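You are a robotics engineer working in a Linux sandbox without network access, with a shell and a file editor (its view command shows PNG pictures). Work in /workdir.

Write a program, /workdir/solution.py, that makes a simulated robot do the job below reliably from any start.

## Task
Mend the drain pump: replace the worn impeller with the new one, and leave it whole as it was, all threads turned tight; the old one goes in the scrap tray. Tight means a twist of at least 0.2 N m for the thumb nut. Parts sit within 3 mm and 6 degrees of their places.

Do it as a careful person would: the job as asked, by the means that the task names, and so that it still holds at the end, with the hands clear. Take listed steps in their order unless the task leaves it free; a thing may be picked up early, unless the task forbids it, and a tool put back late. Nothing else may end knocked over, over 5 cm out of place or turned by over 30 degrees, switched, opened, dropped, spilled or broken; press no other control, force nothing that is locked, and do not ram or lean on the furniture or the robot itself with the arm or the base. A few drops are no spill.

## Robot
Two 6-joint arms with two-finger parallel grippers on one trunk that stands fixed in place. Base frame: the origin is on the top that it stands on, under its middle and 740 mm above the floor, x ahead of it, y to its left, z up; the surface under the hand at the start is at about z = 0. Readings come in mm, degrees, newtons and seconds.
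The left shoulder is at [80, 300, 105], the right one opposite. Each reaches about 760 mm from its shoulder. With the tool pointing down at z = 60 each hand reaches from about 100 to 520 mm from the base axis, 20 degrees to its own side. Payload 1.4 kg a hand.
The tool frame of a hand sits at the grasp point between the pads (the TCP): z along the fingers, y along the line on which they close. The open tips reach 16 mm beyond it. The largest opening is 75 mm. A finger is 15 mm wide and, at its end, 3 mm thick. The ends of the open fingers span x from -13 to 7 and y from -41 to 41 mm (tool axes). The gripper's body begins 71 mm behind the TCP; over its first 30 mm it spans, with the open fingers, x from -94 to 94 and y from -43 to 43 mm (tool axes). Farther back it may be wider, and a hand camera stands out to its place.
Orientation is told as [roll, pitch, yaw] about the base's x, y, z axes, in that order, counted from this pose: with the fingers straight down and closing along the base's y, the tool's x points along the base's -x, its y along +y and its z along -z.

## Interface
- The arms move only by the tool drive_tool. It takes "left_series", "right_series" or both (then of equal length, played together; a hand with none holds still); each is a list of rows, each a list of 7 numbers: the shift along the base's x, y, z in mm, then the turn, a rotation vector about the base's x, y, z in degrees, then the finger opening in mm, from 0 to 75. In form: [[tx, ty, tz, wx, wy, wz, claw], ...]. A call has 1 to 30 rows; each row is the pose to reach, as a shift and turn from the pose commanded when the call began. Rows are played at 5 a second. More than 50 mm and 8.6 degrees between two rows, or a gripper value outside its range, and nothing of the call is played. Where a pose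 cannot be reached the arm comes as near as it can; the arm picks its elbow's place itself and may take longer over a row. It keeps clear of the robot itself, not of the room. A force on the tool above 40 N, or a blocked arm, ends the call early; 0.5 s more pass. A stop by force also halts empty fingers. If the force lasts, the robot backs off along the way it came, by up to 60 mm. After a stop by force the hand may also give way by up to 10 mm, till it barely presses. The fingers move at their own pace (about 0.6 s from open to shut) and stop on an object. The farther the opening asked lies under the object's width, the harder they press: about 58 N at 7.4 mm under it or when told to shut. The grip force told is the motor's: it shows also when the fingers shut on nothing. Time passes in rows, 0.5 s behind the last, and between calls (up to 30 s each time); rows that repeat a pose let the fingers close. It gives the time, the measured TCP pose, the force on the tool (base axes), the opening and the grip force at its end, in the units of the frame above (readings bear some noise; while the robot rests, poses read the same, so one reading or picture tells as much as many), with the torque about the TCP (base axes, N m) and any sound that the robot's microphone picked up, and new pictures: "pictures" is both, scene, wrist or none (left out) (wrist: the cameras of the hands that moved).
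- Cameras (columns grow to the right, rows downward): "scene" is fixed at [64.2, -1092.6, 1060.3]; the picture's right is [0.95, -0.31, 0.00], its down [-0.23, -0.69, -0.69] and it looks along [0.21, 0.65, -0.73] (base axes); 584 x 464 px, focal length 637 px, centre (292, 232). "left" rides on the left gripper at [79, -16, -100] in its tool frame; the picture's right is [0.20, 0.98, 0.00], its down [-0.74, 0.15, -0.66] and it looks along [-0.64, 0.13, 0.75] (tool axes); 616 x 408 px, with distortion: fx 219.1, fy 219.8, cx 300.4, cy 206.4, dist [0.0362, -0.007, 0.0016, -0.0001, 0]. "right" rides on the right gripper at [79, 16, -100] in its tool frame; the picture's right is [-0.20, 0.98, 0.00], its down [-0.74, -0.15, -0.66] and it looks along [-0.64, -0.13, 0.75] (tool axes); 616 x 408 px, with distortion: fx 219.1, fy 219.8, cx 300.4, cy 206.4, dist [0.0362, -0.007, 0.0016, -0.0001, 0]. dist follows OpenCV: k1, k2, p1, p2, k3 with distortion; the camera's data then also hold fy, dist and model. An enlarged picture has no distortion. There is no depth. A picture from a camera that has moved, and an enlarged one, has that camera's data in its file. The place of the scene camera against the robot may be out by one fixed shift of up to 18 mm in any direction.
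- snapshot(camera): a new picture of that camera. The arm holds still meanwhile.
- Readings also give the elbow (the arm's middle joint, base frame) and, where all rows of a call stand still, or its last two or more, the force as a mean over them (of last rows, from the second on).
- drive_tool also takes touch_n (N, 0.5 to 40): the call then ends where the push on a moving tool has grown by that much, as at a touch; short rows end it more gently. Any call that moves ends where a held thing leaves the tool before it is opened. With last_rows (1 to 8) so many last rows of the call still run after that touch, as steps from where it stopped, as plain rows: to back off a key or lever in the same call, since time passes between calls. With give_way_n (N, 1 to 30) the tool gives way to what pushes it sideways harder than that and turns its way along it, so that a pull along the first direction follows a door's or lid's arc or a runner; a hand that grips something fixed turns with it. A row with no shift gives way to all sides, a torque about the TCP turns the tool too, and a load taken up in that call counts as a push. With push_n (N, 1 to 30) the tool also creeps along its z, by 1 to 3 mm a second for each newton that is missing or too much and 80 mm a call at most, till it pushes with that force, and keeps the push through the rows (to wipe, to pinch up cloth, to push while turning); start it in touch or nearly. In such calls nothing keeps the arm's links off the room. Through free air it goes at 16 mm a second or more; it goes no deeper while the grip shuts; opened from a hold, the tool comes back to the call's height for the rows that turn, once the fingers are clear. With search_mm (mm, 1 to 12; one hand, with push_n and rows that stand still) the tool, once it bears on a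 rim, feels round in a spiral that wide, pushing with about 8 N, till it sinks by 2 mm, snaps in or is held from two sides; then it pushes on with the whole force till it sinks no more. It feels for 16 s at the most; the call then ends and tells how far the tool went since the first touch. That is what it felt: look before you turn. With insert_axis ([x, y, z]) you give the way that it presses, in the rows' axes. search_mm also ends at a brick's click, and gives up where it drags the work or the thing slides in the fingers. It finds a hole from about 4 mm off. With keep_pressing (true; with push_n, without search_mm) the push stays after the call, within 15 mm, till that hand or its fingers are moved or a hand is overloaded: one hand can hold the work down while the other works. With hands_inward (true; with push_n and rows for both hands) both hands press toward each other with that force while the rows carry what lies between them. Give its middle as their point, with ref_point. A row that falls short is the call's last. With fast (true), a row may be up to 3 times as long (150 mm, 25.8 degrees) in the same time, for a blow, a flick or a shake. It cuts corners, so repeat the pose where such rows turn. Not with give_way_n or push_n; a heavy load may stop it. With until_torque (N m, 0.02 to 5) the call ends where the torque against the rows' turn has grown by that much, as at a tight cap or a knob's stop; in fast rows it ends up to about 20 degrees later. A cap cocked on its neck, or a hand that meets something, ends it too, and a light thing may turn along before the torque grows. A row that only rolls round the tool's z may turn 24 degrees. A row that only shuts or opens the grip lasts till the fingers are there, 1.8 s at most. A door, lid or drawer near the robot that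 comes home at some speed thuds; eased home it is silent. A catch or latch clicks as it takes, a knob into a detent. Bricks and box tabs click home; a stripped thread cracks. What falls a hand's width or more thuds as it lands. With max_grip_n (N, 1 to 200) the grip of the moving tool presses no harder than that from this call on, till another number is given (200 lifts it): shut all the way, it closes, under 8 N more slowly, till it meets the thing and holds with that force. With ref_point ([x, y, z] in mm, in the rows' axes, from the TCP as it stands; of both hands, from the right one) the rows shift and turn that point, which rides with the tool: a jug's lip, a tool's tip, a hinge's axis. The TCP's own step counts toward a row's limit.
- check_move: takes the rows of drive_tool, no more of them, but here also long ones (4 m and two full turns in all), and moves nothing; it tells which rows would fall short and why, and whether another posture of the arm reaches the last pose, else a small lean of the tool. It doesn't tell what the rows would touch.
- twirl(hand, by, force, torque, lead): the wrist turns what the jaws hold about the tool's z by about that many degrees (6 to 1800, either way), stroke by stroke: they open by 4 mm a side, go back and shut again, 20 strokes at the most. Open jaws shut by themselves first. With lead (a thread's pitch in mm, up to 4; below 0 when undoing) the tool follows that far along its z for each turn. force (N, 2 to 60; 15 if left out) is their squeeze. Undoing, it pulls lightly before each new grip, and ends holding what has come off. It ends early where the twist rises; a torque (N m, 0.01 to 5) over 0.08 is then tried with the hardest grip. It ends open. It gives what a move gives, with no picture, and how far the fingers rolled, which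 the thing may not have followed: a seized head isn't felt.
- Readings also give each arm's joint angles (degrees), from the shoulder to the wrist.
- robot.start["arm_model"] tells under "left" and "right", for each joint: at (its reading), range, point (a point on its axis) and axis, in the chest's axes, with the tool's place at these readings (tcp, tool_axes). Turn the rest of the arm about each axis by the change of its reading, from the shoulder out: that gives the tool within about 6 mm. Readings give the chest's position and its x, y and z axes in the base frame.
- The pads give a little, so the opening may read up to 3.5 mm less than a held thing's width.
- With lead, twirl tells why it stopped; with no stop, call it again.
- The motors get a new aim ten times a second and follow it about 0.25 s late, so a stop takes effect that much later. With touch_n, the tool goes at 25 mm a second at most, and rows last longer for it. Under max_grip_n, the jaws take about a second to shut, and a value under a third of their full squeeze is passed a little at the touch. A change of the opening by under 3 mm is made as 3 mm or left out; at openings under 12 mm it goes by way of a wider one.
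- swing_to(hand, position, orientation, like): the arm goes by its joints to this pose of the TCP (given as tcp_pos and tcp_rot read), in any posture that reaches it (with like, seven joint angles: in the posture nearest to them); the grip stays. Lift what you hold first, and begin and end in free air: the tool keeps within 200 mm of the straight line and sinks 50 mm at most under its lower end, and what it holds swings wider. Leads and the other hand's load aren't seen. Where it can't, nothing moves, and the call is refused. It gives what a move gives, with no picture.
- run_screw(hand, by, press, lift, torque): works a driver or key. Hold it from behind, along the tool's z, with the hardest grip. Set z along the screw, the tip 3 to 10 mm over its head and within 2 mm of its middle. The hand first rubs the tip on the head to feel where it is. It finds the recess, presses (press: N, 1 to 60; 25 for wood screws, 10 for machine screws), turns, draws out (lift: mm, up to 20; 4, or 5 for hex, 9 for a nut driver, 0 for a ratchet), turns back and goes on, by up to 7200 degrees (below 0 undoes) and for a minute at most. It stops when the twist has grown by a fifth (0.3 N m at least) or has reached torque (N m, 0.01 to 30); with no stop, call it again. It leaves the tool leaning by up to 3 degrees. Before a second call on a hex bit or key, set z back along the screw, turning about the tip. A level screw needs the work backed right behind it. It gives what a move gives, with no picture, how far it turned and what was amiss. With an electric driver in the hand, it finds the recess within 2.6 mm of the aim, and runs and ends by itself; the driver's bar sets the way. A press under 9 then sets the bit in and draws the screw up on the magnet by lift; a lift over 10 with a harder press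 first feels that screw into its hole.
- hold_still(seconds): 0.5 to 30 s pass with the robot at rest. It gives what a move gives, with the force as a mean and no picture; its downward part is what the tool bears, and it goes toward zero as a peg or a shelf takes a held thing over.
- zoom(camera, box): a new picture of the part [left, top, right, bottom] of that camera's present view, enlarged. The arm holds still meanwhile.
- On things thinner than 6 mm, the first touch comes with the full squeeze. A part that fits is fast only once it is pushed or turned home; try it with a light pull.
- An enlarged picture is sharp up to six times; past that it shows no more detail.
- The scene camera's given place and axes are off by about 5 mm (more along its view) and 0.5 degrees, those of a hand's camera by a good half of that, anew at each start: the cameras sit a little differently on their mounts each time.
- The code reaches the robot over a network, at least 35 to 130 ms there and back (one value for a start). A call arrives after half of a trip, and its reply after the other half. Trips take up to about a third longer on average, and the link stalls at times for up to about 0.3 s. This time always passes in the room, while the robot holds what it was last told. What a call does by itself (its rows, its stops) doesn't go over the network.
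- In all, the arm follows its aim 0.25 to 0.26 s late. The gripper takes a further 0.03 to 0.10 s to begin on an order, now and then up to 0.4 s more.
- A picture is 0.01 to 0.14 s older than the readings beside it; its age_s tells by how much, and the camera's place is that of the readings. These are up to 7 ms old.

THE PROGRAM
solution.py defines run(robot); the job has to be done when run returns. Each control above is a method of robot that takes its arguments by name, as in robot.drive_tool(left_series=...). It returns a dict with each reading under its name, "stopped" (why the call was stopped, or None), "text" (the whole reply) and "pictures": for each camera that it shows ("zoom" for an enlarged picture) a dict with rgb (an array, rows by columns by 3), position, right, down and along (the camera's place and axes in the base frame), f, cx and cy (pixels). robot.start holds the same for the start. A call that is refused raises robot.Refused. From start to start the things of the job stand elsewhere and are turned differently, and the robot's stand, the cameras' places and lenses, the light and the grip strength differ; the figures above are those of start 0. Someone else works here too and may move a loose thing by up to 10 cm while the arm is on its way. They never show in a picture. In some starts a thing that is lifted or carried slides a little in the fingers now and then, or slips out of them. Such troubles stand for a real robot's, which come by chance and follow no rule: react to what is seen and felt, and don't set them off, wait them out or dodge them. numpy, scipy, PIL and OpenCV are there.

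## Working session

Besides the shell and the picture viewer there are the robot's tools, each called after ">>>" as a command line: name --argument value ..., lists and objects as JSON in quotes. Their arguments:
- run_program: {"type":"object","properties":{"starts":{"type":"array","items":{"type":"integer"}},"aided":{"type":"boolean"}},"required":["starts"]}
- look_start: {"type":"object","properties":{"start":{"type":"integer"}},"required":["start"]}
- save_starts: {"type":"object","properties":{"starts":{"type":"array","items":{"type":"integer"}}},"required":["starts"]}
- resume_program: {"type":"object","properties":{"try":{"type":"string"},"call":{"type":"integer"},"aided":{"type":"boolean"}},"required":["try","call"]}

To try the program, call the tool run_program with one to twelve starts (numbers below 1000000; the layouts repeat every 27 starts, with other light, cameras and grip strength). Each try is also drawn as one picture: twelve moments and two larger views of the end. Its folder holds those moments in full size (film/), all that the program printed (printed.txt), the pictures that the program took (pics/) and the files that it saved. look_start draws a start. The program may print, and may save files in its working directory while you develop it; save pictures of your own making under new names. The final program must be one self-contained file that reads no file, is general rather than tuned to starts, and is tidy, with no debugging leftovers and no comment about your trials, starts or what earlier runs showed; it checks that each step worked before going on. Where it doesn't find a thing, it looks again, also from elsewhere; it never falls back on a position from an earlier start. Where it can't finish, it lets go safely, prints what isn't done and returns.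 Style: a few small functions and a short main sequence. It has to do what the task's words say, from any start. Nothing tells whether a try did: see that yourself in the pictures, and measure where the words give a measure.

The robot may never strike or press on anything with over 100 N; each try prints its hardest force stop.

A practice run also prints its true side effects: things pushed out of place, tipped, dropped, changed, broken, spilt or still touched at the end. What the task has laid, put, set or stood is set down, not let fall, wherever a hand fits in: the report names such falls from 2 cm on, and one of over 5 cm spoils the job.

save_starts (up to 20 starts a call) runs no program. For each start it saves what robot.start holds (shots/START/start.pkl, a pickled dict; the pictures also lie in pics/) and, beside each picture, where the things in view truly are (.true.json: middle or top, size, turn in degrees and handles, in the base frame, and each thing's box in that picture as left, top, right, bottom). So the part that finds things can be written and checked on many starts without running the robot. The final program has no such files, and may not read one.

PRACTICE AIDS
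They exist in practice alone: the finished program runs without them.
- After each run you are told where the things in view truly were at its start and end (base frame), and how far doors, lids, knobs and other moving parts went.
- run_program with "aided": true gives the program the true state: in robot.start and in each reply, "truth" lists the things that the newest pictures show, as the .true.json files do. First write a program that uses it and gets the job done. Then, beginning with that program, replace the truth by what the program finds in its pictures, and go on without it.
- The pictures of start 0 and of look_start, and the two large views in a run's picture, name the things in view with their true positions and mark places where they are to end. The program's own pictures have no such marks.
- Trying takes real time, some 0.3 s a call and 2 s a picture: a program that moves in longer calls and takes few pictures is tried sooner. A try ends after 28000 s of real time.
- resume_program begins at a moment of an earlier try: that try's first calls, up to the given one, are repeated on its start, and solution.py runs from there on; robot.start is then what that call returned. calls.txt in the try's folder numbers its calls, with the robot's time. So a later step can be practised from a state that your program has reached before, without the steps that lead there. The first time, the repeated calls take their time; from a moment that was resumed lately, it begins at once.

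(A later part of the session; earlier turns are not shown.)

```bash
cd /workdir && cat src/35_search.py src/40_hand.py
```

```text
# ---------------------------------------------------------------- searching the bench

CELL = 5.0
CELLS = np.stack(np.meshgrid(np.arange(-50, 900, CELL), np.arange(-800, 800, CELL), 0.0, indexing="ij"), -1)[:, :, 0]


def distances(point):
    return norm(CELLS[..., :2] - point[:2], axis=-1)


def on_cells(view, image, height=0.0, outside=0.0):
    """An image of the view, laid out on the level plane at a height."""
    at = view.pixel(CELLS + UP * height).astype(np.float32)
    return cv2.remap(image, at[..., 0], at[..., 1], cv2.INTER_LINEAR, borderValue=(outside,) * 3)


def bench_look(view):
    """The colour of the bench: the commonest bluish one in front of the robot."""
    ahead = (abs(CELLS - (360, 0, 0)) < (260, 620, 1)).all(-1) & view.shows(view.pixel(CELLS))
    looks = on_cells(view, view.looks)[ahead]
    if len(looks) < 100:
        return np.full(3, 99.0)
    warmth = looks[:, 1:].sum(1)
    typical = np.median(looks[warmth <= np.percentile(warmth, 25)], 0)
    for _ in range(3):
        distance = norm((looks - typical) * (0.3, 1, 1), axis=1)
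        typical = np.median(looks[distance <= max(0.13, distance.min())], 0)
    return typical


def likeness(view, bench, name):
    """For each pixel, from 0 to 1, how much it looks like a material."""
    spread = np.append(0.4, 0.055 + 0.3 * abs(LOOKS[name][1:]))
    return np.exp(-0.5 * (((view.looks - bench - LOOKS[name]) / spread) ** 2).sum(2)).astype(np.float32)


def top_view(model):
    """Some points on top of a model and on the bench round it, by material."""
    low, high = (bound(np.vstack([solid.points for solid in model]), 0) for bound in (np.min, np.max))
    margin = 12 + 0.04 * norm(high - low)
    eye = UP * 1e5
    rays = np.random.default_rng(0).uniform(low - margin, high + margin, (1500, 3)) * (1, 1, 0) - eye
    index, depth = first_hit(model, eye, rays)
    points = eye + rays * np.minimum(depth, 1)[:, None]
    names = np.array([solid.look for solid in model] + ["bench"])[index]
    return {name: points[names == name][:24] for name in sorted(set(names)) if (names == name).sum() > 20}


def search(view, model, yaws):
    """For each yaw and cell: how well the model's colours match when it stands there."""
    bench, samples, edge = bench_look(view), top_view(model), 60
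    levels = {}
    for name, points in samples.items():
        image = likeness(view, bench, name)
        for level in set(np.rint(points[:, 2] / CELL)):
            levels[name, level] = np.pad(on_cells(view, image, level * CELL), edge)
    rows, columns = CELLS.shape[:2]
    scores = np.ones((len(yaws), rows, columns), np.float32)
    for score, yaw in zip(scores, yaws):
        for name, points in samples.items():
            steps = np.rint(apply(upright(yaw=yaw), points) / CELL).astype(int) + (edge, edge, 0)
            score *= sum(levels[name, k][i:i + rows, j:j + columns] for i, j, k in steps) / len(steps) + 0.02
    return scores ** (1 / len(samples))


def candidates(view, model, yaws, allowed):
    """The likeliest places of a model on the bench."""
    best = search(view, model, yaws).max(0) * allowed
    for _ in range(3):
        cell = np.unravel_index(best.argmax(), best.shape)
        if best[cell] > 0.3:
            note("   candidate", CELLS[cell], best[cell])  # dev
            yield CELLS[cell]
        best[distances(CELLS[cell]) < 60] = 0


def bare_cells(view):
    """The cells in which a view shows the bare bench, in light or in shade."""
    light, yellow, red = cv2.split(cv2.blur(view.looks, (3, 3)) - bench_look(view).astype(np.float32))
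    bare = (abs(yellow + red) < 0.14) & (abs(yellow - red) < 0.12) & (light > -0.75) & (light < 0.4)
    bare = on_cells(view, bare.astype(np.float32)) > 0.5
    return binary_opening(bare, iterations=2)


# ---------------------------------------------------------------- cameras and hands

STICTION = np.array([0.26, 0.45, 0.5, 0.44, 0.46, 0.38])  # degrees that a joint trails its command
HULL = np.array([(100, -25, -85), (100, 25, -85), (55, 0, -90), (10, -50, -71), (10, 50, -71), (-45, -50, -71),
                 (-45, 50, -71), (-94, -45, -71), (-94, 45, -71), (-130, 0, -200),
                 (7, -38, -45), (7, 38, -45), (-48, -25, -45), (-48, 25, -45)], float)
WRIST_HULL = np.array([(-40, -35, 0), (-40, 35, 0)], float)
TIPS = np.array([(0, -25, 15), (0, 25, 15)], float)


class Camera:
    def __init__(self, robot, name):
        self.robot, self.name, self.correction = robot, name, np.eye(4)
        self.lens = View(robot.start["pictures"][name])

    def body(self):
        """Solids that move with the camera and may hide things."""
        return []

    def overview(self):
        reply = self.robot.snapshot(camera=self.name)
        seen_truth(reply)  # dev
        return View(reply["pictures"][self.name], self.correction)

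    def look(self, point, radius):
        """An enlarged picture of a ball round a point."""
        size, depth = self.lens.size, max(apply(inv(self.lens.camera), point)[2], 40)
        half = size * np.clip(radius * self.lens.f / depth / size[1], 1 / 12, 1 / 2)
        middle = np.clip(self.lens.pixel(point), half, size - half)
        box = [int(round(v)) for v in (*(middle - half), *(middle + half))]
        reply = self.robot.zoom(camera=self.name, box=box)
        seen_truth(reply)  # dev
        return View(reply["pictures"]["zoom"], self.correction)


class Hand(Camera):
    """One arm with its camera. The tool is meant to be at `aim`, is told `order`, and reads `pose`."""

    def __init__(self, robot, name):
        super().__init__(robot, name)
        self.reply, self.shoulder = robot.start, SHOULDER[name]
        self.aim = self.order = self.pose
        self.claw, self.sag, self.drag = 75.0, np.zeros(6), np.zeros(6)
        self.mount, self.trust = inv(self.pose) @ self.lens.camera, 0.6
        ahead = bearing(place_of(self.pose) - self.shoulder)
        self.home, self.rest = self.perch(ahead), self.perch(ahead, 260, 370, 70)

    def perch(self, azimuth, out=210, height=200, lean=15):
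        """A pose drawn in high over the bench, from which the camera looks toward a bearing."""
        return gripping(self.shoulder * (1, 1, 0) + turn(UP * azimuth) @ (out, 0, height), azimuth, lean)

    def read(self, name):
        return np.array(self.reply[f"{self.name}_{name}"], float)

    @property
    def pose(self):
        rotation = Rotation.from_euler("xyz", self.read("tcp_rot"), degrees=True).as_matrix()
        return pose(self.read("tcp_pos"), rotation @ DOWN)

    @property
    def gap(self):
        return float(self.read("finger_gap"))

    @property
    def grips(self):
        return bool(self.read("gripper_force") > 6)

    def body(self):
        return placed(self.pose, fingers(self.gap) + PALM)

    def look(self, point, radius):
        self.lens.camera = self.pose @ self.mount @ self.correction
        return super().look(point, radius)

    def calibrate(self):
        """Learn from the open fingertips how the camera sits on its mount."""
        view = self.look(place_of(self.pose), 40)
        seen, quality = best_fit(view, fingers(self.gap), [self.pose], placed(self.pose, PALM), (5, 5, 0.2, 0.2))
        note("calibrate", self.name, place_of(inv(self.pose) @ seen), quality)  # dev
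        if quality > self.trust:
            self.correction = self.correction @ inv(view.camera) @ self.pose @ inv(seen) @ view.camera
            self.trust = quality

    def head_for(self, tool):
        """Aim at a pose; gives the order for it, which allows for the joints' friction."""
        before, self.aim = joint_angles(self.name, self.aim), within_reach(self.name, tool)
        angles = joint_angles(self.name, self.aim)
        self.drag = np.clip(self.drag + (angles - before) / 0.08, -1, 1)
        return arm_frames(self.name, angles + self.sag + self.drag * STICTION)[-1]

    def send(self, orders, claws):
        rows, last, fast = [], np.zeros(3), False
        for before, order, claw in zip((self.order, *orders), orders, claws):
            short = turn_between(self.order, order)
            last = min((short, short * (1 - 360 / max(norm(short), 1e-12))), key=lambda way: norm(way - last))
            rows.append([float(v) for v in (*(place_of(order) - place_of(self.order)), *last, claw)])
            fast |= bool(norm(turn_between(before, order)) > 8 or norm(place_of(order) - place_of(before)) > 48)
        try:
            self.reply = self.robot.drive_tool(**{f"{self.name}_series": rows}, fast=fast)
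            self.order, self.claw = orders[-1], claws[-1]
            trace(self, len(rows), fast)  # dev
            hitch = self.reply["stopped"] or ("out of reach" if "out of reach" in self.reply["text"] else None)
        except self.robot.Refused as refusal:
            hitch = refusal
        if hitch:
            self.aim = self.order = self.pose
            raise Trouble(f"the {self.name} arm stopped ({hitch})")

    def play(self, targets, claws=None, step=35.0, swing=6.0):
        """Drive through poses, in straight rows of at most `step` mm and `swing` degrees."""
        rows, last = [], self.aim
        for target, claw in zip(targets, np.broadcast_to(self.claw if claws is None else claws, len(targets))):
            count = 1 + int(max(norm(place_of(target) - place_of(last)) / step, norm(turn_between(last, target)) / swing))
            rows += [(self.head_for(between(last, target, (i + 1) / count)), claw) for i in range(count)]
            last = target
        for first in range(0, len(rows), 30):
            self.send(*zip(*rows[first:first + 30]))

    def sync(self):
        """Order the present aim outright, since rows only shift whatever was ordered before."""
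        angles = Rotation.from_matrix(self.aim[:3, :3] @ DOWN).as_euler("xyz", degrees=True)
        with contextlib.suppress(self.robot.Refused):
            self.reply = self.robot.swing_to(hand=self.name, position=place_of(self.aim).tolist(),
                                             orientation=angles.tolist(), like=self.read("joint angles").tolist())
            self.order, self.sag = self.aim, np.zeros(6)
        trace(self, 0, "sync")  # dev

    def set_claw(self, claw):
        self.play([self.aim], claw)

    def rise(self, height, step=15.0):
        self.play([raised(self.aim, height)], step=step)

    def reach(self, goal):
        """Come down onto a pose with every joint on a known side of its friction, and learn the sag."""
        wanted = joint_angles(self.name, within_reach(self.name, goal))
        descent = wanted - joint_angles(self.name, raised(goal, 8))
        run_up = np.where(descent < -0.6, -1, 1) * np.maximum(abs(descent), (0.7, 1, 1, 1, 1, 1))
        self.play([arm_frames(self.name, wanted - share * run_up)[-1] for share in (1, 1, 0.7, 0.45, 0.25, 0.1, 0)])
        if norm(place_of(self.pose) - place_of(self.aim)) > 10:
            raise Trouble(f"something is in the way of the {self.name} hand")
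        lag = np.clip(wanted - joint_angles(self.name, self.pose), -0.7, 0.7)
        self.sag = np.clip(self.sag + 0.7 * lag, -2, 2)

    def lower(self, most):
        """Go down in small steps until the hand is held up; tells by how much it lags then."""
        free = (self.pose - self.aim)[2, 3]
        for _ in range(int(most / 3)):
            self.rise(-3)
            held_up = (self.pose - self.aim)[2, 3] - free
            if held_up > 6:
                break
        return held_up
```

```bash
cd /workdir && cat src/50_cell.py
```

```text
# ---------------------------------------------------------------- what stands where

GOOD, SURE = 0.55, 0.65  # quality of a fit that confirms a part, and of one that finds it anew


class Cell:
    """The hands, the parts and the map of the bench."""

    def __init__(self, robot):
        self.hands, self.scene = [Hand(robot, side) for side in SHOULDER], Camera(robot, "scene")
        on_plate = upright(z=PLATE_TOP)
        self.pump = Part("pump", MOTOR, 360)
        self.tray = Part("scrap tray", TRAY, 90)
        self.cover = Part("cover", COVER, 360, 40, 32.5, 32, on_plate)
        self.worn = Part("worn impeller", impeller("worn"), 60, 21, 18, 15, on_plate)
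        self.new = Part("new impeller", impeller("white"), 60, 21, 18, 15, on_plate)
        self.nuts = [Part("thumb nut", NUT, 15, 13, 25.4, 12, raised(stud, NUT_SEAT), [NUT_FLIPPED, *NUT_LYING])
                     for stud in STUDS]
        self.parts = [self.pump, self.tray, self.cover, self.worn, self.new, *self.nuts]
        for part in (self.cover, self.worn, *self.nuts):
            part.settle(part.seat, self.pump)
        self.busy, self.bare, self.clutter = self.hands[0], np.zeros(CELLS.shape[:2], bool), np.zeros((0, 4))

    def standing(self):
        """The parts that are known to be on the bench or on each other."""
        return [part for part in self.parts if part.known and part.carrier not in self.hands]

    def held(self, hand):
        return [part for part in self.parts if part.carrier is hand]

    def over_seat(self, part):
        return (inv(self.pump.pose @ part.seat) @ part.pose)[2, 3]

    def whole(self, part):
        """The model of a part; that of the pump with all that sits on it."""
        return part.model + [solid for rider in self.parts if rider.carrier is part is self.pump and not rider.lost
                             for solid in placed(rider.local, rider.model)]

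    def surroundings(self, part, camera):
        """What may hide a part. Loose nuts are left out, since one may have been taken for another."""
        rest = [other for other in self.parts if other.known and part not in (other, other.carrier)
                and (other.carrier or other not in self.nuts)]
        return camera.body() + [solid for other in rest for solid in placed(other.pose, other.model)]

    def expect(self, part, slack):
        """Where a part should be, and the slack of that guess."""
        if part.carrier is self.pump:
            return self.pump.pose @ raised(part.seat, self.over_seat(part)), (1.5, slack, 1, 2)
        if part.carrier in self.hands:
            return part.pose, (slack, slack, slack / 2, slack / 2)
        return levelled(part.pose, part.middle), (slack, slack, 2, 4)

    def see(self, camera, view, part, slack, ways=()):
        """Correct a part's pose from a view, trying it also in other `ways`; tells whether it is there."""
        guess, slack = self.expect(part, slack)
        frame, quality = best_fit(view, self.whole(part), [guess] + [guess @ way for way in ways],
                                  self.surroundings(part, camera), slack)
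        note("   see", DEV['n'], part.name, quality, place_of(frame), euler(frame), true_of(part, frame))  # dev
        if part in self.nuts and part.carrier is self.pump:
            frame = slid_onto(self.pump.pose @ part.seat, frame, apply(frame, UP * part.grip), place_of(view.camera))
        if quality > GOOD:
            part.settle(frame, part.carrier)
        return quality > GOOD

    def spot(self, camera, view, part):
        """Try the likeliest places in a view for a part that is on the bench."""
        allowed = np.minimum(*(distances(hand.shoulder) for hand in self.hands)) < 680
        yaws = range(0, part.period, 15)
        for place in candidates(view, self.whole(part), yaws, allowed):
            close = camera.look(place + UP * 0.7 * part.height, part.radius + 30)
            guesses = [upright(*place, yaw) @ attitude for yaw in yaws for attitude in part.attitudes]
            size = part.radius * close.f / norm(place - place_of(close.camera))
            frame, quality = best_fit(close, self.whole(part), guesses, camera.body(),
                                      (max(12, 0.35 * part.radius), 12, 2, 8), due=0.9 * size)
            note("   spot", DEV['n'], part.name, quality, place_of(frame), euler(frame), true_of(part, frame))  # dev
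            if quality > SURE and abs(frame[2, 3]) < 50:
                part.settle(frame, None)
                return True
        return False

    def map_clutter(self):
        """Take whatever is neither bare bench nor a part for an obstacle that rises from its rim."""
        for part in self.standing():
            self.bare |= distances(part.middle) < part.foot + 15
        depth = distance_transform_edt(~self.bare)[::3, ::3] * CELL
        rim = (depth > CELL) & (depth < 150)
        self.clutter = np.column_stack([CELLS[::3, ::3][rim][:, :2], np.full(rim.sum(), 15.0),
                                        np.minimum(40 + 2 * depth[rim], 270)])

    def posts(self, hand):
        """All that a hand has to keep clear of, as upright cylinders: x, y, radius, top."""
        parts = [part for part in self.parts if part in self.standing() or part is self.pump]
        return np.vstack([self.clutter, (0, 0, 50, 900), (0, 0, 1e4, 0)]
                         + [(*arm.shoulder[:2], 50, 140 if arm is hand else 350) for arm in self.hands]
                         + [(*part.middle[:2], part.radius, part.pose[2, 3] + part.height) for part in parts])


def clearances(posts, points):
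    """The distance of each point from the nearest post; negative inside one."""
    beside = norm(points[:, None, :2] - posts[:, :2], axis=2) - posts[:, 2]
    above = points[:, None, 2] - posts[:, 3]
    return (np.hypot(beside.clip(0), above.clip(0)) + np.maximum(beside, above).clip(None, 0)).min(1)


def strain(hand, posts, tool, lift):
    """How awkward it is to stand at a pose and to go up from it."""
    wrist = arm_frames(hand.name, joint_angles(hand.name, tool))[2]
    gaps = clearances(posts, np.vstack([apply(tool, HULL), apply(wrist, WRIST_HULL)]))
    crowding = ((50 - gaps).clip(0) ** 2).sum() / 100 + (10 - gaps.min()).clip(0) ** 2
    room = min(joint_room(hand.name, tool), joint_room(hand.name, raised(tool, lift)))
    return crowding + 2 * max(3 - room, 0) ** 2


def retire(cell):
    """Take the busy hand up and out of the way."""
    if not np.allclose(cell.busy.aim, cell.busy.rest):
        travel(cell, cell.busy, cell.busy.home)
        cell.busy.play([cell.busy.rest], swing=8)


def travel(cell, hand, goal, claw=None):
    """Take a hand up, across and down to a pose, once the other one is out of the way."""
    if cell.busy is not hand:
        retire(cell)
        cell.busy = hand
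    if np.allclose(hand.aim, hand.rest):
        hand.play([hand.home], swing=8)
    rim = np.array([turn(UP * angle)[:, 0] for angle in range(0, 360, 45)])
    points = np.vstack([HULL, TIPS] + [apply(part.local, rim * part.radius) for part in cell.held(hand)])
    posts = cell.posts(hand)
    for level in range(90, 211, 10):
        start, end = (joint_angles(hand.name, within_reach(hand.name, raised(
            tool, max(level - apply(tool, GRIP)[2], 0)))) for tool in (hand.aim, goal))
        across = [arm_frames(hand.name, angles)[-1] for angles in np.linspace(start, end, 6)]
        if min(clearances(posts, apply(tool, points)).min() for tool in across) > 25:
            break
    note(" travel", hand.name, "level", level, apply(goal, GRIP), joint_angles(hand.name, goal))  # dev
    claw = hand.claw if claw is None else claw
    hand.play(across + [goal], [hand.claw] + [claw] * 6)


def viewpoints(cell, azimuths):
    """Move the hands from perch to perch, and give the camera that has a new view each time."""
    for hand in sorted(cell.hands, key=lambda hand: hand is not cell.busy):
        travel(cell, hand, hand.home)
        yield hand
        for azimuth in azimuths:
            travel(cell, hand, hand.perch(-azimuth * np.sign(hand.shoulder[1])))
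            yield hand
    retire(cell)
    yield cell.scene


def find(cell, part):
    """Look for a part on the bench: from where the hand is, then from elsewhere."""
    for camera in itertools.chain([cell.busy], viewpoints(cell, (20, 50))):
        if cell.spot(camera, camera.overview(), part):
            return
    raise Trouble(f"the {part.name} is not to be found")


def survey(cell):
    """Calibrate the hand cameras, map the bench, and find the pump, the tray and the new impeller."""
    for hand in cell.hands:
        hand.rise(40)
        hand.play([hand.home])
        hand.sync()
    for camera in viewpoints(cell, (38,)):
        if camera in cell.hands:
            camera.calibrate()
        view = camera.overview()
        cell.bare |= bare_cells(view)
        for part in cell.parts:
            if part.lost:
                cell.spot(camera, view, part)
    for part in cell.parts:
        if part.lost:
            find(cell, part)
    cell.map_clutter()
```

```bash
cd /workdir && cat src/60_carry.py src/70_nuts.py
```

```text
# ---------------------------------------------------------------- taking, setting down and fitting

NEAR, FAR = 4, 18  # mm that a part may be off after a small move and after a long one
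HOPELESS = 250  # effort beyond which a grip is not tried


def sight(cell, hand, part, slack, base=None):
    """From one close picture, correct the pose of a part and of the one that it is on or above."""
    base = base or (cell.pump if part.carrier is cell.pump else part)
    middle = 0.6 * part.middle + 0.4 * base.middle
    view = hand.look(middle, 1.3 * norm(part.middle - middle) + part.radius + 8 + 1.5 * slack)
    axis, ways = base.pose[:3, 2], [NUT_FLIPPED] if base in cell.nuts else yawed(-12, -6, 6, 12)
    if not cell.see(hand, view, base, slack, ways if slack > NEAR else ()):
        raise base.missing()
    if axis @ base.pose[:3, 2] < 0:
        raise Trouble(f"the {base.name} is the other way round")
    if part is not base and not any(cell.see(hand, view, part, doubt) for doubt in (2, 8)):
        raise part.missing()


def line_up(hand, look, goal, tolerance):
    """Look and move by turns until the hand stands at the pose that `goal` gives."""
    for attempt in range(10):
        look(NEAR if attempt else FAR)
        miss = apply(goal(), GRIP) - apply(hand.pose, GRIP)
        turned = norm(turn_between(hand.pose, goal()))
        note("  miss", miss, turned, hand.sag * 10)  # dev
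        if max(norm(miss[:2]), abs(miss[2]) / 2, turned / 2) < tolerance * (1 + 0.15 * attempt):
            return
        hand.reach(goal())
    raise Trouble("the hand does not come to rest where it should")


def effort(hand, posts, tool, lift):
    return strain(hand, posts, tool, lift) + (joint_angles(hand.name, tool)[5] / 50) ** 2


def plan_grip(cell, part, target):
    """The hand, and its pose in the part's frame, that best serve both to take and to deliver it."""
    options = []
    for hand, lean in itertools.product(cell.hands, (10, 18, 26, 34)):
        posts, grips = cell.posts(hand), [gripping(UP * part.grip, yaw, lean) for yaw in range(0, 360, 15)]
        taking, giving = ([effort(hand, posts, frame @ grip, part.entry + 15) for grip in grips]
                          for frame in (part.pose, target))
        stride = part.period // 15
        options += [(taking[i] + min(giving[i % stride::stride]) + (lean / 15) ** 2 + 3 * (hand is not cell.busy),
                     hand, grip) for i, grip in enumerate(grips)]
    cost, hand, grip = min(options, key=lambda option: option[0])
    note(" plan", part.name, cost, hand.name)  # dev
    if cost > HOPELESS:
        raise (cell.pump if part.carrier is cell.pump else part).missing()
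    return hand, grip


def best_turn(cell, part, target):
    """Of the ways in which a held part may stand at a target, the easiest, in the target's frame."""
    hand, posts = part.carrier, cell.posts(part.carrier)
    return min(part.turns(), key=lambda way: effort(hand, posts, target @ way @ inv(part.local), part.entry + 15))


def hover(cell, part):
    """Take a hand to where it has a good look at a part."""
    hand, grip = plan_grip(cell, part, part.pose)
    travel(cell, hand, raised(part.pose @ grip, 50), 75)
    return hand


def straddle(cell, hand, part, grip, claw):
    """Bring the open fingers down on both sides of a part."""
    above = part.height - part.grip + 10
    travel(cell, hand, raised(grip(), above + 30), claw)
    line_up(hand, lambda slack: sight(cell, hand, part, slack), lambda: raised(grip(), above), 1.3)
    hand.rise(apply(grip(), GRIP)[2] - apply(hand.pose, GRIP)[2], step=7)


def lift(cell, hand, part):
    """Raise a gripped part. One that is still fast on the pump is only pulled lightly, and left."""
    before, pull = hand.pose[2, 3], 3.5 + 0.013 * norm(part.middle - hand.shoulder)
    support, local = part.carrier, part.local
    part.settle(part.pose, hand)
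    hand.rise(pull, step=4)
    note("  lift", hand.pose[2, 3] - before)  # dev
    if support is cell.pump:
        if hand.pose[2, 3] < before + 3:
            part.carrier, part.local = support, local
            hand.rise(-pull)
            return False
        hand.rise(part.entry + 5, step=4)
    return True


def pick(cell, hand, part, grip):
    """Grip a part with the tool at a pose in the part's frame, and lift it."""
    straddle(cell, hand, part, lambda: part.pose @ grip, part.width + 16)
    sight(cell, hand, part, 2 * NEAR)
    hand.set_claw(part.width - 5)
    if not hand.grips or abs(hand.gap - part.width) > 3.5:
        raise part.missing()
    if not lift(cell, hand, part):
        raise Trouble(f"the {part.name} does not come off")


def let_go(part, support):
    hand = part.carrier
    part.settle(part.pose, support)
    hand.set_claw(part.width + 16)
    hand.rise(part.height - part.grip + 25, step=8)


def parking_spot(cell, hand, part, space=60):
    """A pose on the bare bench near a part, with space for the hand and within its easy reach."""
    free = cell.bare.copy()
    for other in cell.standing():
        if other is not part:
            free &= distances(other.middle) > other.foot
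    room = distance_transform_edt(free) * CELL - part.radius
    cost = (distances(part.middle) + 4 * (abs(distances(hand.shoulder) - 300) - 70).clip(0)
            + 3 * (space - room).clip(0) + 1000 * (room < 25))
    spot = CELLS[np.unravel_index(cost.argmin(), cost.shape)]
    return upright(*spot, yaw_of(part.pose) + bearing(spot - hand.shoulder) - bearing(part.middle - hand.shoulder))


def check_bare(cell, hand, part, spot):
    """Make sure that nothing has come to lie where a part is to be set down."""
    view, near = hand.overview(), distances(place_of(spot)) < part.radius + 8
    eye, solids = place_of(view.camera), hand.body() + placed(part.pose, part.model)
    open_to_view = np.zeros_like(near)
    open_to_view[near] = (first_hit(solids, eye, CELLS[near] - eye)[0] < 0) & view.shows(view.pixel(CELLS[near]))
    covered = binary_opening(open_to_view & ~bare_cells(view), iterations=2)
    note("  covered", covered.sum(), open_to_view.sum(), near.sum())  # dev
    if covered.any():
        cell.bare &= ~covered
        raise Trouble(f"something lies where the {part.name} was to go")


def put_down(cell, part, support, target):
    """Lower a held part onto the pose that `target` gives, until it stands, and let it go."""
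    hand, way = part.carrier, best_turn(cell, part, target())
    travel(cell, hand, raised(target() @ way @ inv(part.local), 50))
    if support:
        sight(cell, hand, support, FAR)
    else:
        check_bare(cell, hand, part, target())
    cell.see(hand, hand.look(part.middle, part.radius + 20), part, 2 * NEAR)
    hand.reach(raised(target() @ way @ inv(part.local), 16))
    held_up = hand.lower(40)
    if held_up < 5:
        raise Trouble(f"the {part.name} found nothing to stand on")
    hand.rise(held_up - 2)
    let_go(part, support)
    sight(cell, hand, part, 2 * NEAR)


def tumble(cell, nut):
    """Take a nut that has fallen over and set it down upright, or else on its side and facing the hand."""
    options, leans = [], (-36, 0, 36)
    yaws = bearing(nut.pose[:3, 2]) + np.arange(0, 360, 180 if tilt_of(nut.pose) < 135 else 30)
    for hand in cell.hands:
        posts, spot = cell.posts(hand), apply(parking_spot(cell, hand, nut, 120), UP * nut.grip)
        picks, drops = ([(tool, effort(hand, posts, tool, 20)) for tool in tools] for tools in (
            [gripping(nut.middle, yaw, lean) for yaw in yaws for lean in leans],
            [gripping(spot, yaw, lean) for yaw in range(0, 360, 20) for lean in leans]))
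        for (take_at, taking), (drop_at, dropping) in itertools.product(picks, drops):
            end = drop_at @ inv(take_at) @ nut.pose
            facing = end[:2, 2] @ (spot - hand.shoulder)[:2] / norm((spot - hand.shoulder)[:2])
            if abs(wrapped(tilt_of(end), 90)) < 27 and tilt_of(end) < 135:
                left_to_do = (120 + 30 * facing) * (tilt_of(end) > 45)
                options.append((taking + dropping + left_to_do, hand, inv(nut.pose) @ take_at, end))
    cost, hand, grip, end = min(options, key=lambda option: option[0])
    note(" tumble", cost, hand.name, tilt_of(nut.pose), tilt_of(end), joint_angles(hand.name, nut.pose @ grip), place_of(end))  # dev
    if cost > 150 + HOPELESS:
        raise nut.missing()
    pick(cell, hand, nut, grip)
    put_down(cell, nut, None, lambda: end)


def take(cell, part, target):
    for _ in range(4):
        if tilt_of(part.pose) < 45:
            hand, grip = plan_grip(cell, part, target)
            return pick(cell, hand, part, grip)
        tumble(cell, part)
    raise Trouble(f"the {part.name} does not stand up")


def insert(cell, hand, part, nudge):
    """Line a held part up over its seat and lower it until it is held up; tells how high it is then."""
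    def goal():
        return cell.pump.pose @ raised(part.seat, part.entry + 4) @ nudge @ inv(part.local)

    def look(slack):
        sight(cell, hand, part, slack, cell.pump)
        sight(cell, hand, part, 2)

    line_up(hand, look, goal, 0.6)
    note("  lined", true_rel(cell, part))  # dev
    held_up = hand.lower(part.entry + 20)
    look(NEAR)
    note("  inserted", held_up, true_rel(cell, part))  # dev
    hand.rise(held_up - 2)
    return cell.over_seat(part)


def put_on_pump(cell, part, rests_at):
    """Thread a held part onto its studs or shaft, until it is at most `rests_at` over its seat."""
    hand = part.carrier
    part.seat = part.seat @ best_turn(cell, part, cell.pump.pose @ part.seat)
    travel(cell, hand, cell.pump.pose @ raised(part.seat, part.entry + 29) @ inv(part.local))
    for x, y in ((0, 0), (1.4, 0), (-1.4, 0), (0, 1.4), (0, -1.4)):
        height = insert(cell, hand, part, upright(x, y, 0, 50 * (x + y) / part.radius))
        if height < rests_at:
            let_go(part, cell.pump)
            sight(cell, hand, part, NEAR)
            note("  released", true_rel(cell, part))  # dev
            return
        hand.rise(part.entry + 10 - height, step=4)
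    raise Trouble(f"the {part.name} does not go home")


# ---------------------------------------------------------------- turning the nuts

PITCH, THREAD = 1.0, 6.0  # mm a turn; height over the seat at which a nut leaves its thread
OPEN, LIGHT, FIRM = 38.0, 22.5, 10.0  # finger openings asked for at a nut
TWIST = 0.32  # N m, beyond the joints' friction


def plan_strokes(cell, nut):
    """The hand, its lean and the yaws (in the pump's frame) between which it best turns a nut."""
    options = []
    for hand, lean in itertools.product(cell.hands, (10, 15, 20, 25)):
        posts = cell.posts(hand)
        yaws = bearing(nut.middle - hand.shoulder) - yaw_of(cell.pump.pose) + np.arange(-110, 111, 10)
        strains = [strain(hand, posts, cell.pump.pose @ gripping(apply(nut.seat, UP * nut.grip), yaw, lean), 12)
                   for yaw in yaws]
        options += [(max(strains[i - 1:j + 2]) + 500 / (j - i) + (lean / 10) ** 2, hand, lean, yaws[i], yaws[j])
                    for i, j in itertools.combinations(range(1, len(yaws) - 1), 2) if j - i >= 6]
    note(" strokes", [round(float(v)) if not isinstance(v, Hand) else v.name for v in min(options, key=lambda option: option[0])])  # dev
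    return min(options, key=lambda option: option[0])[1:]


class Strokes:
    """A hand at a nut that turns it stroke by stroke; `way` is 1 to undo it and -1 to do it up."""

    def __init__(self, cell, nut, way):
        self.cell, self.nut, self.way, self.offset = cell, nut, way, np.zeros(3)
        self.hand, self.lean, *ends = plan_strokes(cell, nut)
        self.start, self.sweep = ends[way < 0], ends[1] - ends[0]
        self.lead, self.friction = PITCH * self.sweep / 360, []
        straddle(cell, self.hand, nut, lambda: self.grip(self.sweep / 2), OPEN)
        self.go_back(self.sweep / 2, gain=0.9)
        for _ in range(3):
            if norm(self.miss) > 1.5:
                self.go_back(self.sweep / 2, gain=0.7)

    @property
    def height(self):
        return self.cell.over_seat(self.nut)

    def grip(self, angle, press=0.0):
        """The tool's pose on the nut, so many degrees into a stroke."""
        point = place_of(self.nut.local) + UP * (self.nut.grip + self.way * PITCH * angle / 360 - press)
        return pose(self.offset) @ self.cell.pump.pose @ gripping(point, self.start + self.way * angle, self.lean)

    def twist(self):
        return -self.way * self.hand.read("ft_torque")[2]

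    def way_forth(self, press):
        return [self.grip(a, press) for a in (*np.linspace(0, self.sweep, 1 + int(np.ceil(self.sweep / 20))), self.sweep)]

    def way_back(self, angle):
        """Back to the start of the stroke and a little beyond, so that the joints' friction is taken up."""
        return [self.grip(a) for a in (angle, *np.linspace(angle, -10, 2 + int(angle / 20))[1:], 0)]

    def go_back(self, angle, gain=0.4):
        self.hand.play(self.way_back(angle), OPEN, swing=21)
        self.correct(gain)

    def correct(self, gain=0.4):
        """See where the nut is now, and centre the next stroke on it."""
        sight(self.cell, self.hand, self.nut, NEAR)
        self.miss = apply(self.grip(0), GRIP) - self.offset - apply(self.hand.pose, GRIP)
        self.offset = self.offset + gain * self.miss
        self.friction.append(self.twist())
        note("  stroke", self.height, self.miss, self.twist(), true('drain pump motor'), true_of(self.nut, self.nut.pose), int(time.time() - DEV['t0']))  # dev

    def quick(self, claw, press=0.0):
        forth, back = self.way_forth(press), self.way_back(self.sweep)
        self.hand.play([self.grip(0)] + forth + back, [OPEN] + [claw] * len(forth) + [OPEN] * len(back), swing=21)
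        self.correct()

    def draw_off(self):
        """A stroke with a light pull; tells whether the nut has come off."""
        self.hand.play([self.grip(0)] * 2, [OPEN, LIGHT])
        self.hand.play(self.way_forth(-2), swing=21)
        if lift(self.cell, self.hand, self.nut):
            return True
        self.go_back(self.sweep)
        return False

    def creep(self, angles, claw, limit, press=0.0):
        """Turn in steps until the twist has grown to a limit; gives the last angle and the twist."""
        self.hand.set_claw(claw)
        for angle in angles:
            self.hand.play([self.grip(angle, press)] * 2, swing=21)
            twist = self.twist() - np.median(self.friction)
            note("   creep", angle, twist, turn_between(self.hand.aim, self.hand.pose)[2], self.hand.read("force"), self.hand.gap)  # dev
            if twist > limit:
                break
        return angle, twist

    def careful(self):
        """A stroke that stops where the nut meets its seat, and then tightens; gives the twist."""
        angle, twist = self.creep(np.arange(20, self.sweep, 20), LIGHT, 0.13)
        if twist > 0.13:
            angle, twist = self.creep(angle + np.arange(0, 21, 2.5), FIRM, TWIST, press=8)
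            self.hand.play([self.grip(angle - 2)])
        self.hand.set_claw(OPEN)
        self.go_back(angle)
        return twist


def unscrew(cell, nut):
    """Turn a nut up its thread until the hand has it."""
    strokes = Strokes(cell, nut, 1)
    first = strokes.height
    for turned in np.arange(0, 3600, strokes.sweep):
        stuck = turned > 350 and strokes.height < first + 0.5
        if strokes.height < THREAD - 1.6 and turned < 2400:
            strokes.quick(LIGHT - stuck * turned / 250)
        elif strokes.draw_off():
            return
    raise Trouble("a thumb nut does not come undone")


def screw_tight(cell, nut):
    strokes = Strokes(cell, nut, -1)
    for _ in np.arange(0, 4500, strokes.sweep):
        if strokes.height > 1.1 + strokes.lead:
            strokes.quick(LIGHT, press=2 * (strokes.height > THREAD - 1))
        elif strokes.careful() > TWIST:
            strokes.hand.rise(30, step=8)
            return
    raise Trouble("a thumb nut does not get tight")
```

```bash
cd /workdir && cat src/80_main.py dev/devtools.py dev/build.sh dev/lib.py dev/ed.py dev/sum.sh
```

```text
# ---------------------------------------------------------------- the job

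TRIES = 6


def study(cell, part):
    """See from close by how a part of the pump is turned, so that it can be put back that way."""
    hand = hover(cell, part)
    view = hand.look(cell.pump.middle, 110)
    if not cell.see(hand, view, cell.pump, FAR, yawed(120, 240) if part is cell.cover else ()):
        raise cell.pump.missing()
    if part is cell.worn:
        if not cell.see(hand, view, part, NEAR, yawed(10, 20, 30, 40, 50)):
            raise part.missing()
        cell.new.seat = part.seat = upright(z=PLATE_TOP, yaw=yaw_of(part.local))


def park(cell, part):
    """Take a part off the pump and stand it on the bench."""
    if part.carrier is cell.pump and part in cell.nuts:
        unscrew(cell, part)
    elif part.carrier is cell.pump:
        take(cell, part, parking_spot(cell, cell.busy, part))
    if part.carrier in cell.hands:
        spot = parking_spot(cell, part.carrier, part)
        put_down(cell, part, None, lambda: spot)


def scrap(cell, part):
    """Lay a part in the tray, or see that it still lies there."""
    def floor():
        return raised(cell.tray.pose, 4)

    if part.carrier is cell.tray:
        sight(cell, hover(cell, part), cell.tray, FAR)
        return sight(cell, cell.busy, part, FAR)
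    if part.carrier not in cell.hands:
        take(cell, part, floor())
    put_down(cell, part, cell.tray, floor)


def mount(cell, part):
    """Put a part on the pump, and do it up if it is a nut."""
    rests_at = THREAD + 2.5 if part in cell.nuts else 3
    if part.carrier not in cell.hands and (part.carrier is not cell.pump or cell.over_seat(part) > rests_at):
        take(cell, part, cell.pump.pose @ part.seat)
    if part.carrier in cell.hands:
        put_on_pump(cell, part, rests_at)
    if cell.over_seat(part) > rests_at:
        raise Trouble(f"the {part.name} has not gone home")
    if part in cell.nuts:
        screw_tight(cell, part)
    part.local = part.seat


def back_on_pump(cell, part):
    """Whether a part that has gone missing over the pump sits on its studs or its shaft."""
    if part.seat is None or norm((part.middle - cell.pump.middle)[:2]) > 100:
        return False
    part.carrier, part.local = cell.pump, raised(part.seat, THREAD / 2)
    with contextlib.suppress(Trouble):
        sight(cell, cell.busy, part, FAR)
    return part.known


def back_off(cell):
    """After trouble: let go of whatever is not carried, and rise."""
    hand = cell.busy
    for part in cell.held(hand):
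        if not hand.grips:
            part.settle(part.pose, None)
        part.lost = not hand.grips
    if not cell.held(hand):
        hand.set_claw(np.clip(hand.gap + 12, 45, 75))
    with contextlib.suppress(Trouble):
        hand.rise(45, step=48)
    hand.sync()


def persist(cell, step, part):
    """Do a step; after trouble, back off, find out where things are and try again."""
    for attempt in range(TRIES):
        try:
            if attempt:
                back_off(cell)
            for other in cell.parts:
                if other.lost and not back_on_pump(cell, other):
                    find(cell, other)
            save_cell(cell)  # dev
            note("STEP", step.__name__, part.name, "call", DEV['calls'], int(time.time() - DEV['t0']))  # dev
            return step(cell, part)
        except Trouble as trouble:
            note("TROUBLE", trouble)  # dev
            reason = trouble
    raise reason


def plan(cell):
    return ([(study, cell.cover)] + [(park, nut) for nut in cell.nuts]
            + [(park, cell.cover), (study, cell.worn), (scrap, cell.worn), (mount, cell.new), (mount, cell.cover)]
            + [(mount, nut) for nut in cell.nuts] + [(scrap, cell.worn)])


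def run(robot):
    cell = Cell(robot)
    steps = plan(cell)
    try:
        survey(cell)
        while steps:
            persist(cell, *steps[0])
            del steps[0]
    except Trouble as trouble:
        print(f"Gave up: {trouble}. Not done:", ", ".join(f"{step.__name__} the {part.name}" for step, part in steps))
        with contextlib.suppress(Trouble):
            back_off(cell)
            for part in cell.held(cell.busy):
                persist(cell, park, part)
    with contextlib.suppress(Trouble):
        retire(cell)
    note("DONE", DEV['calls'], int(time.time() - DEV['t0']))  # dev
# ---- dev tools
import pickle, time
from PIL import Image
np.set_printoptions(precision=1, suppress=True, linewidth=220)
DEV = dict(n=0, view=None, truth=[], t0=time.time(), calls=0)
def note(*x):
    with open('log.txt', 'a') as f:
        print(*[round(float(v), 2) if isinstance(v, (float, np.floating)) else v for v in x], file=f)
def mark(view, points, agree):
    if DEV['view'] is not view:
        DEV['view'] = view; DEV['n'] += 1; DEV['im'] = view.rgb.copy()
    for u, g in zip(view.pixel(points), agree):
        cv2.circle(DEV['im'], (int(round(u[0])), int(round(u[1]))), 1, (0, 255, 0) if g else (255, 0, 255), -1)
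    Image.fromarray(DEV['im']).save('fit%03d.jpg' % DEV['n'], quality=80)
def seen_truth(reply):
    DEV['truth'] = reply.get('truth', []); DEV['calls'] += 1
def true(*names):
    return [(*[int(v) for v in x['centre']], int(x['yaw']), x['tilt']) for x in DEV['truth'] if x['name'] in names]
def true_of(part, frame):
    t = true({'pump': 'drain pump motor', 'cover': 'pump cover'}.get(part.name, part.name))
    return min(t, key=lambda x: norm(np.array(x[:2]) - place_of(frame)[:2])) if t else ''
def trace(h, n, options):
    DEV['calls'] += 1
    extra = ' | '.join(l for l in h.reply['text'].split('\n') if not l.startswith(('clock', 'left_', 'right_', 'chest', 'right joints allow', 'left joints allow', 'stops so far')))
    note('    .' if not extra.strip() else '  !!', DEV['calls'], h.reply['clock'], h.name[0], n, h.read('tcp_pos'), 'lag', place_of(h.pose) - place_of(h.aim), 'F', h.read('force'), 'T', (h.read('ft_torque') * 100).astype(int), 'gap', h.gap, float(h.read('gripper_force')), options or '', extra)
def euler(T): return Rotation.from_matrix(T[:3, :3]).as_euler('xyz', degrees=True)
def save_cell(cell, name=None):
    cams = cell.hands + [cell.scene]; robot = cams[0].robot
    keep = [(c, dict(c.__dict__)) for c in cams]
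    for c in cams:
        c.robot = None
        if hasattr(c, 'reply'): c.reply = {k: v for k, v in c.reply.items() if k not in ('pictures', 'arm_model')}
    def plain(o):
        d = dict(o.__dict__)
        for k in ('model', 'rough', 'lens', 'robot'): d.pop(k, None)
        if 'carrier' in d: d['carrier'] = None if o.carrier is None else (cell.parts + cell.hands).index(o.carrier)
        return d
    data = dict(parts=[plain(p) for p in cell.parts], cams=[plain(c) for c in cams], lens=[dict(c.lens.__dict__, rgb=None, looks=None) for c in cams],
                busy=cell.hands.index(cell.busy), bare=np.packbits(cell.bare), clutter=cell.clutter)
    for c, d in keep: c.__dict__.update(d)
    pickle.dump(data, open(name or 'cell%04d.pkl' % DEV['calls'], 'wb'))
def load_cell(robot, path):
    data = pickle.load(open(path, 'rb'))
    class Fake: pass
    fake = Fake(); fake.start = pickle.load(open('/workdir/shots/0/start.pkl', 'rb'))
    cell = Cell(fake)
    for p, d in zip(cell.parts, data['parts']):
        p.local, p.seat, p.lost = d['local'], d['seat'], d['lost']; p.carrier = None if d['carrier'] is None else (cell.parts + cell.hands)[d['carrier']]
    for c, d, l in zip(cell.hands + [cell.scene], data['cams'], data['lens']):
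        c.__dict__.update(d); c.robot = robot; c.lens.__dict__.update(l)
    cell.busy = cell.hands[data['busy']]; cell.clutter = data['clutter']
    cell.bare = np.unpackbits(data['bare'])[:cell.bare.size].reshape(cell.bare.shape).astype(bool)
    return cell
def true_rel(cell, part):
    rel = inv(cell.pump.pose @ part.seat) @ part.pose
    t, p = true_of(part, part.pose), true('drain pump motor')
    out = 'seen %s %s' % (place_of(rel), euler(rel))
    if t and p:
        P = upright(*p[0][:2], 0, p[0][3] * 0 + [x['yaw'] for x in DEV['truth'] if x['name'] == 'drain pump motor'][0])
        out += ' true %s pump %s' % (t, p[0])
    return out
def resume(robot, path, first):
    cell = load_cell(robot, path)
    for step, part in plan(cell)[first:]:
        persist(cell, step, part)
    retire(cell)
    note("DONE")
#!/bin/bash
# build.sh [experiment]: dev build; build.sh final: clean build
cd /workdir
if [ "$1" = final ]; then cat src/*.py | grep -v '# dev$' > solution.py
else cat src/*.py dev/devtools.py ${1:+dev/$1.py} > solution.py; fi
python3 -m py_compile solution.py
# offline helpers: exec(open('dev/lib.py').read())
import glob,json,sys,os
sys.path.insert(0,'/workdir/dev')
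for _f in sorted(glob.glob('/workdir/src/*.py'))+['/workdir/dev/devtools.py']: exec(compile(open(_f).read(),_f,'exec'))
from mont import mont
from scipy.optimize import least_squares
def note(*x): print(*[round(float(v), 2) if isinstance(v, (float, np.floating)) else v for v in x])
def mark(view,points,agree):
    im=getattr(view,'im',None)
    if im is None: im=view.im=view.rgb.copy()
    for u,g in zip(view.pixel(points),agree): cv2.circle(im,(int(round(u[0])),int(round(u[1]))),1,(0,255,0) if g else (255,0,255),-1)
def load(f):
    p=json.load(open(f.replace('.png','.json'))); p['rgb']=np.array(Image.open(f).convert('RGB')); return p
def bundle(views,build,D,free,rounds=4,slack=(12,4,4),cols=3):
    """views: [View, guess, others]"""
    for it in range(rounds):
        m=build(D); data=[]
        for v in views:
            v[0].im=None
            T,q=fit(v[0],m,v[1],v[2],slack if it==0 else (2,1,1)); v[1]=T
            if it in (0,rounds-1): print(place_of(T),euler(T),round(q,2))
            sol=placed(T,m); pts,nor,st=visible_edges(v[0],sol,list(v[2])); px=v[0].pixel(pts)
            off,tr=nearest_edges(edge_response(v[0],px,nor,st,10),np.zeros(len(pts)),4 if it<rounds-2 else 2)
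            # reference: nearest hull edge of owner
            refs=[]
            cand=[]
            for i,s in enumerate(sol):
                ring=cv2.convexHull(v[0].pixel(s.points).astype(np.float32),returnPoints=False)[:,0]
                cand+=[(i,a,b) for a,b in zip(ring,np.roll(ring,-1))]
            A=np.array([sol[i].points[a] for i,a,b in cand]);B=np.array([sol[i].points[b] for i,a,b in cand])
            for p in pts:
                t=(((p-A)*(B-A)).sum(1)/(((B-A)**2).sum(1)+1e-9)).clip(0,1); k=norm(A+(B-A)*t[:,None]-p,axis=1).argmin(); refs.append((*cand[k],t[k]))
            data.append((refs,px+nor*off[:,None],nor,tr))
        cache={}
        def res(x):
            key=tuple(x[:len(free)])
            if key not in cache:
                m=build({**D,**dict(zip(free,x))}); cache[key]=[np.array([m[i].points[a]*(1-t)+m[i].points[b]*t for i,a,b,t in d[0]]) for d in data]
            out=[]
            for j,(v,(refs,tg,nor,tr)) in enumerate(zip(views,data)):
                c=x[len(free)+6*j:][:6]; T=pose(c[:3])@swung(v[1],apply(v[1],np.mean(cache[key][j],0)),c[3:])
                out.append(((v[0].pixel(apply(T,cache[key][j]))-tg)*nor).sum(1)*tr)
            return np.concatenate(out+[(x[:len(free)]-[D[k] for k in free])*.5])
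        if free:
            s=least_squares(res,np.r_[[D[k] for k in free],np.zeros(6*len(views))],loss='cauchy',f_scale=1.,max_nfev=8,x_scale=1.)
            D.update(zip(free,s.x)); print({k:round(float(D[k]),2) for k in free})
    mont([v[0].im for v in views],cols=cols)
def look_at(view,u,v,r=3): return (view.looks[v-r:v+r+1,u-r:u+r+1].mean((0,1))/LOOK_WEIGHT).round(2).tolist()

DEV['n']=0
def zooms(run):
    return sorted(glob.glob('/workdir/runs/%s/pics/*zoom*.png'%run), key=lambda f:int(os.path.basename(f).split('_')[0]))
import re
def nums(s): return [float(v) for v in re.findall(r'-?\d+\.?\d*', s)]
def seen(run):
    """list of (n, name, q, frame, line index), lines"""
    L=open('/workdir/runs/%s/log.txt'%run).read().split('\n'); out=[]
    for i,l in enumerate(L):
        m=re.match(r'   (see|spot) (\d+) ([a-z ]+) ([\d.]+) \[(.*?)\] \[(.*?)\]',l)
        if m: out.append((int(m[2]),m[3],float(m[4]),pose(nums(m[5]),Rotation.from_euler('xyz',nums(m[6]),degrees=True).as_matrix()),i))
    return out,L
def last_cell(run):
    return pickle.load(open(sorted(glob.glob('/workdir/runs/%s/cell*.pkl'%run))[-1],'rb'))
def hand_state(L,i):
    while not L[i].startswith(('    .','  !!')): i-=1
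    w=L[i].split(); return {'l':0,'r':1}[w[3]], float(L[i].split('gap')[1].split()[0])
def draw_map(cell, dots=(), path='/tmp/m.png'):
    """top view: x up, y left, 0.7 px/mm"""
    im=np.full((680,1120,3),255,np.uint8); P=lambda p:(int(560-p[1]*.7),int(640-p[0]*.7))
    for p in CELLS[cell.bare]: cv2.circle(im,P(p),2,(200,215,235),-1)
    for c in cell.clutter: cv2.circle(im,P(c),4,(int(c[3]*.94),0,int(255-c[3]*.94)),-1)
    for c in cell.posts()[len(cell.clutter):]:
        if c[2]<1000: cv2.circle(im,P(c),int(c[2]*.7),(0,0,0),1)
    for d in dots: cv2.circle(im,P(d),3,(0,160,0),-1)
    Image.fromarray(im).save(path)
def pump_views(run, step, k=0):
    """(view, frame, others, riders model, line) for each sighting of the pump in the k-th such step"""
    S,L=seen(run); Z=zooms(run); data=last_cell(run)
    st=[i for i,l in enumerate(L) if l.startswith('STEP')]
    mine=[i for i in st if L[i].startswith('STEP '+step)]
    if len(mine)<=k: return
    i0=mine[k]; i1=min([i for i in st if i>i0]+[len(L)])
    cell=load_cell(None,'/workdir/runs/%s/cell%04d.pkl'%(run,int(L[i0].split('call')[1].split()[0])))
    for j,(n,name,q,frame,i) in enumerate(S):
        if not(i0<i<i1 and name=='pump' and L[i].startswith('   see')): continue
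        h,gap=hand_state(L,i); c=data['cams'][h]; v=View(load(Z[n-1]),c['correction'])
        others=placed(v.camera@inv(c['mount']@c['correction']),fingers(gap)+PALM)
        riders=[s for r in cell.parts if r.carrier is cell.pump for s in placed(r.local,r.model)]
        if step.startswith('mount') and j+1<len(S) and S[j+1][0]==n:
            m={p.name:p.model for p in cell.parts}[S[j+1][1]]; others=others+placed(S[j+1][3],m)
        yield v,frame,others,riders,q,L[i]
def sub(f,a,b,n=1):
    f='/workdir/src/'+f+'.py'; s=open(f).read(); assert s.count(a)>=1,(f,a); assert n==0 or s.count(a)==n,(f,a,s.count(a)); open(f,'w').write(s.replace(a,b))
def cut(f,a,b,new):
    """replace from the start of a up to (not including) b"""
    f='/workdir/src/'+f+'.py'; s=open(f).read(); i=s.index(a); j=s.index(b,i+1) if b else len(s); open(f,'w').write(s[:i]+new+s[j:])
#!/bin/bash
# sum.sh NNN : short summary of runs
for d in /workdir/runs/$1_*; do echo "== $d"; grep -E '^(STEP|TROUBLE|DONE|  !!| strokes)' $d/log.txt | cut -c1-${2:-170}; tail -${3:-4} $d/printed.txt | cut -c1-200; done
```

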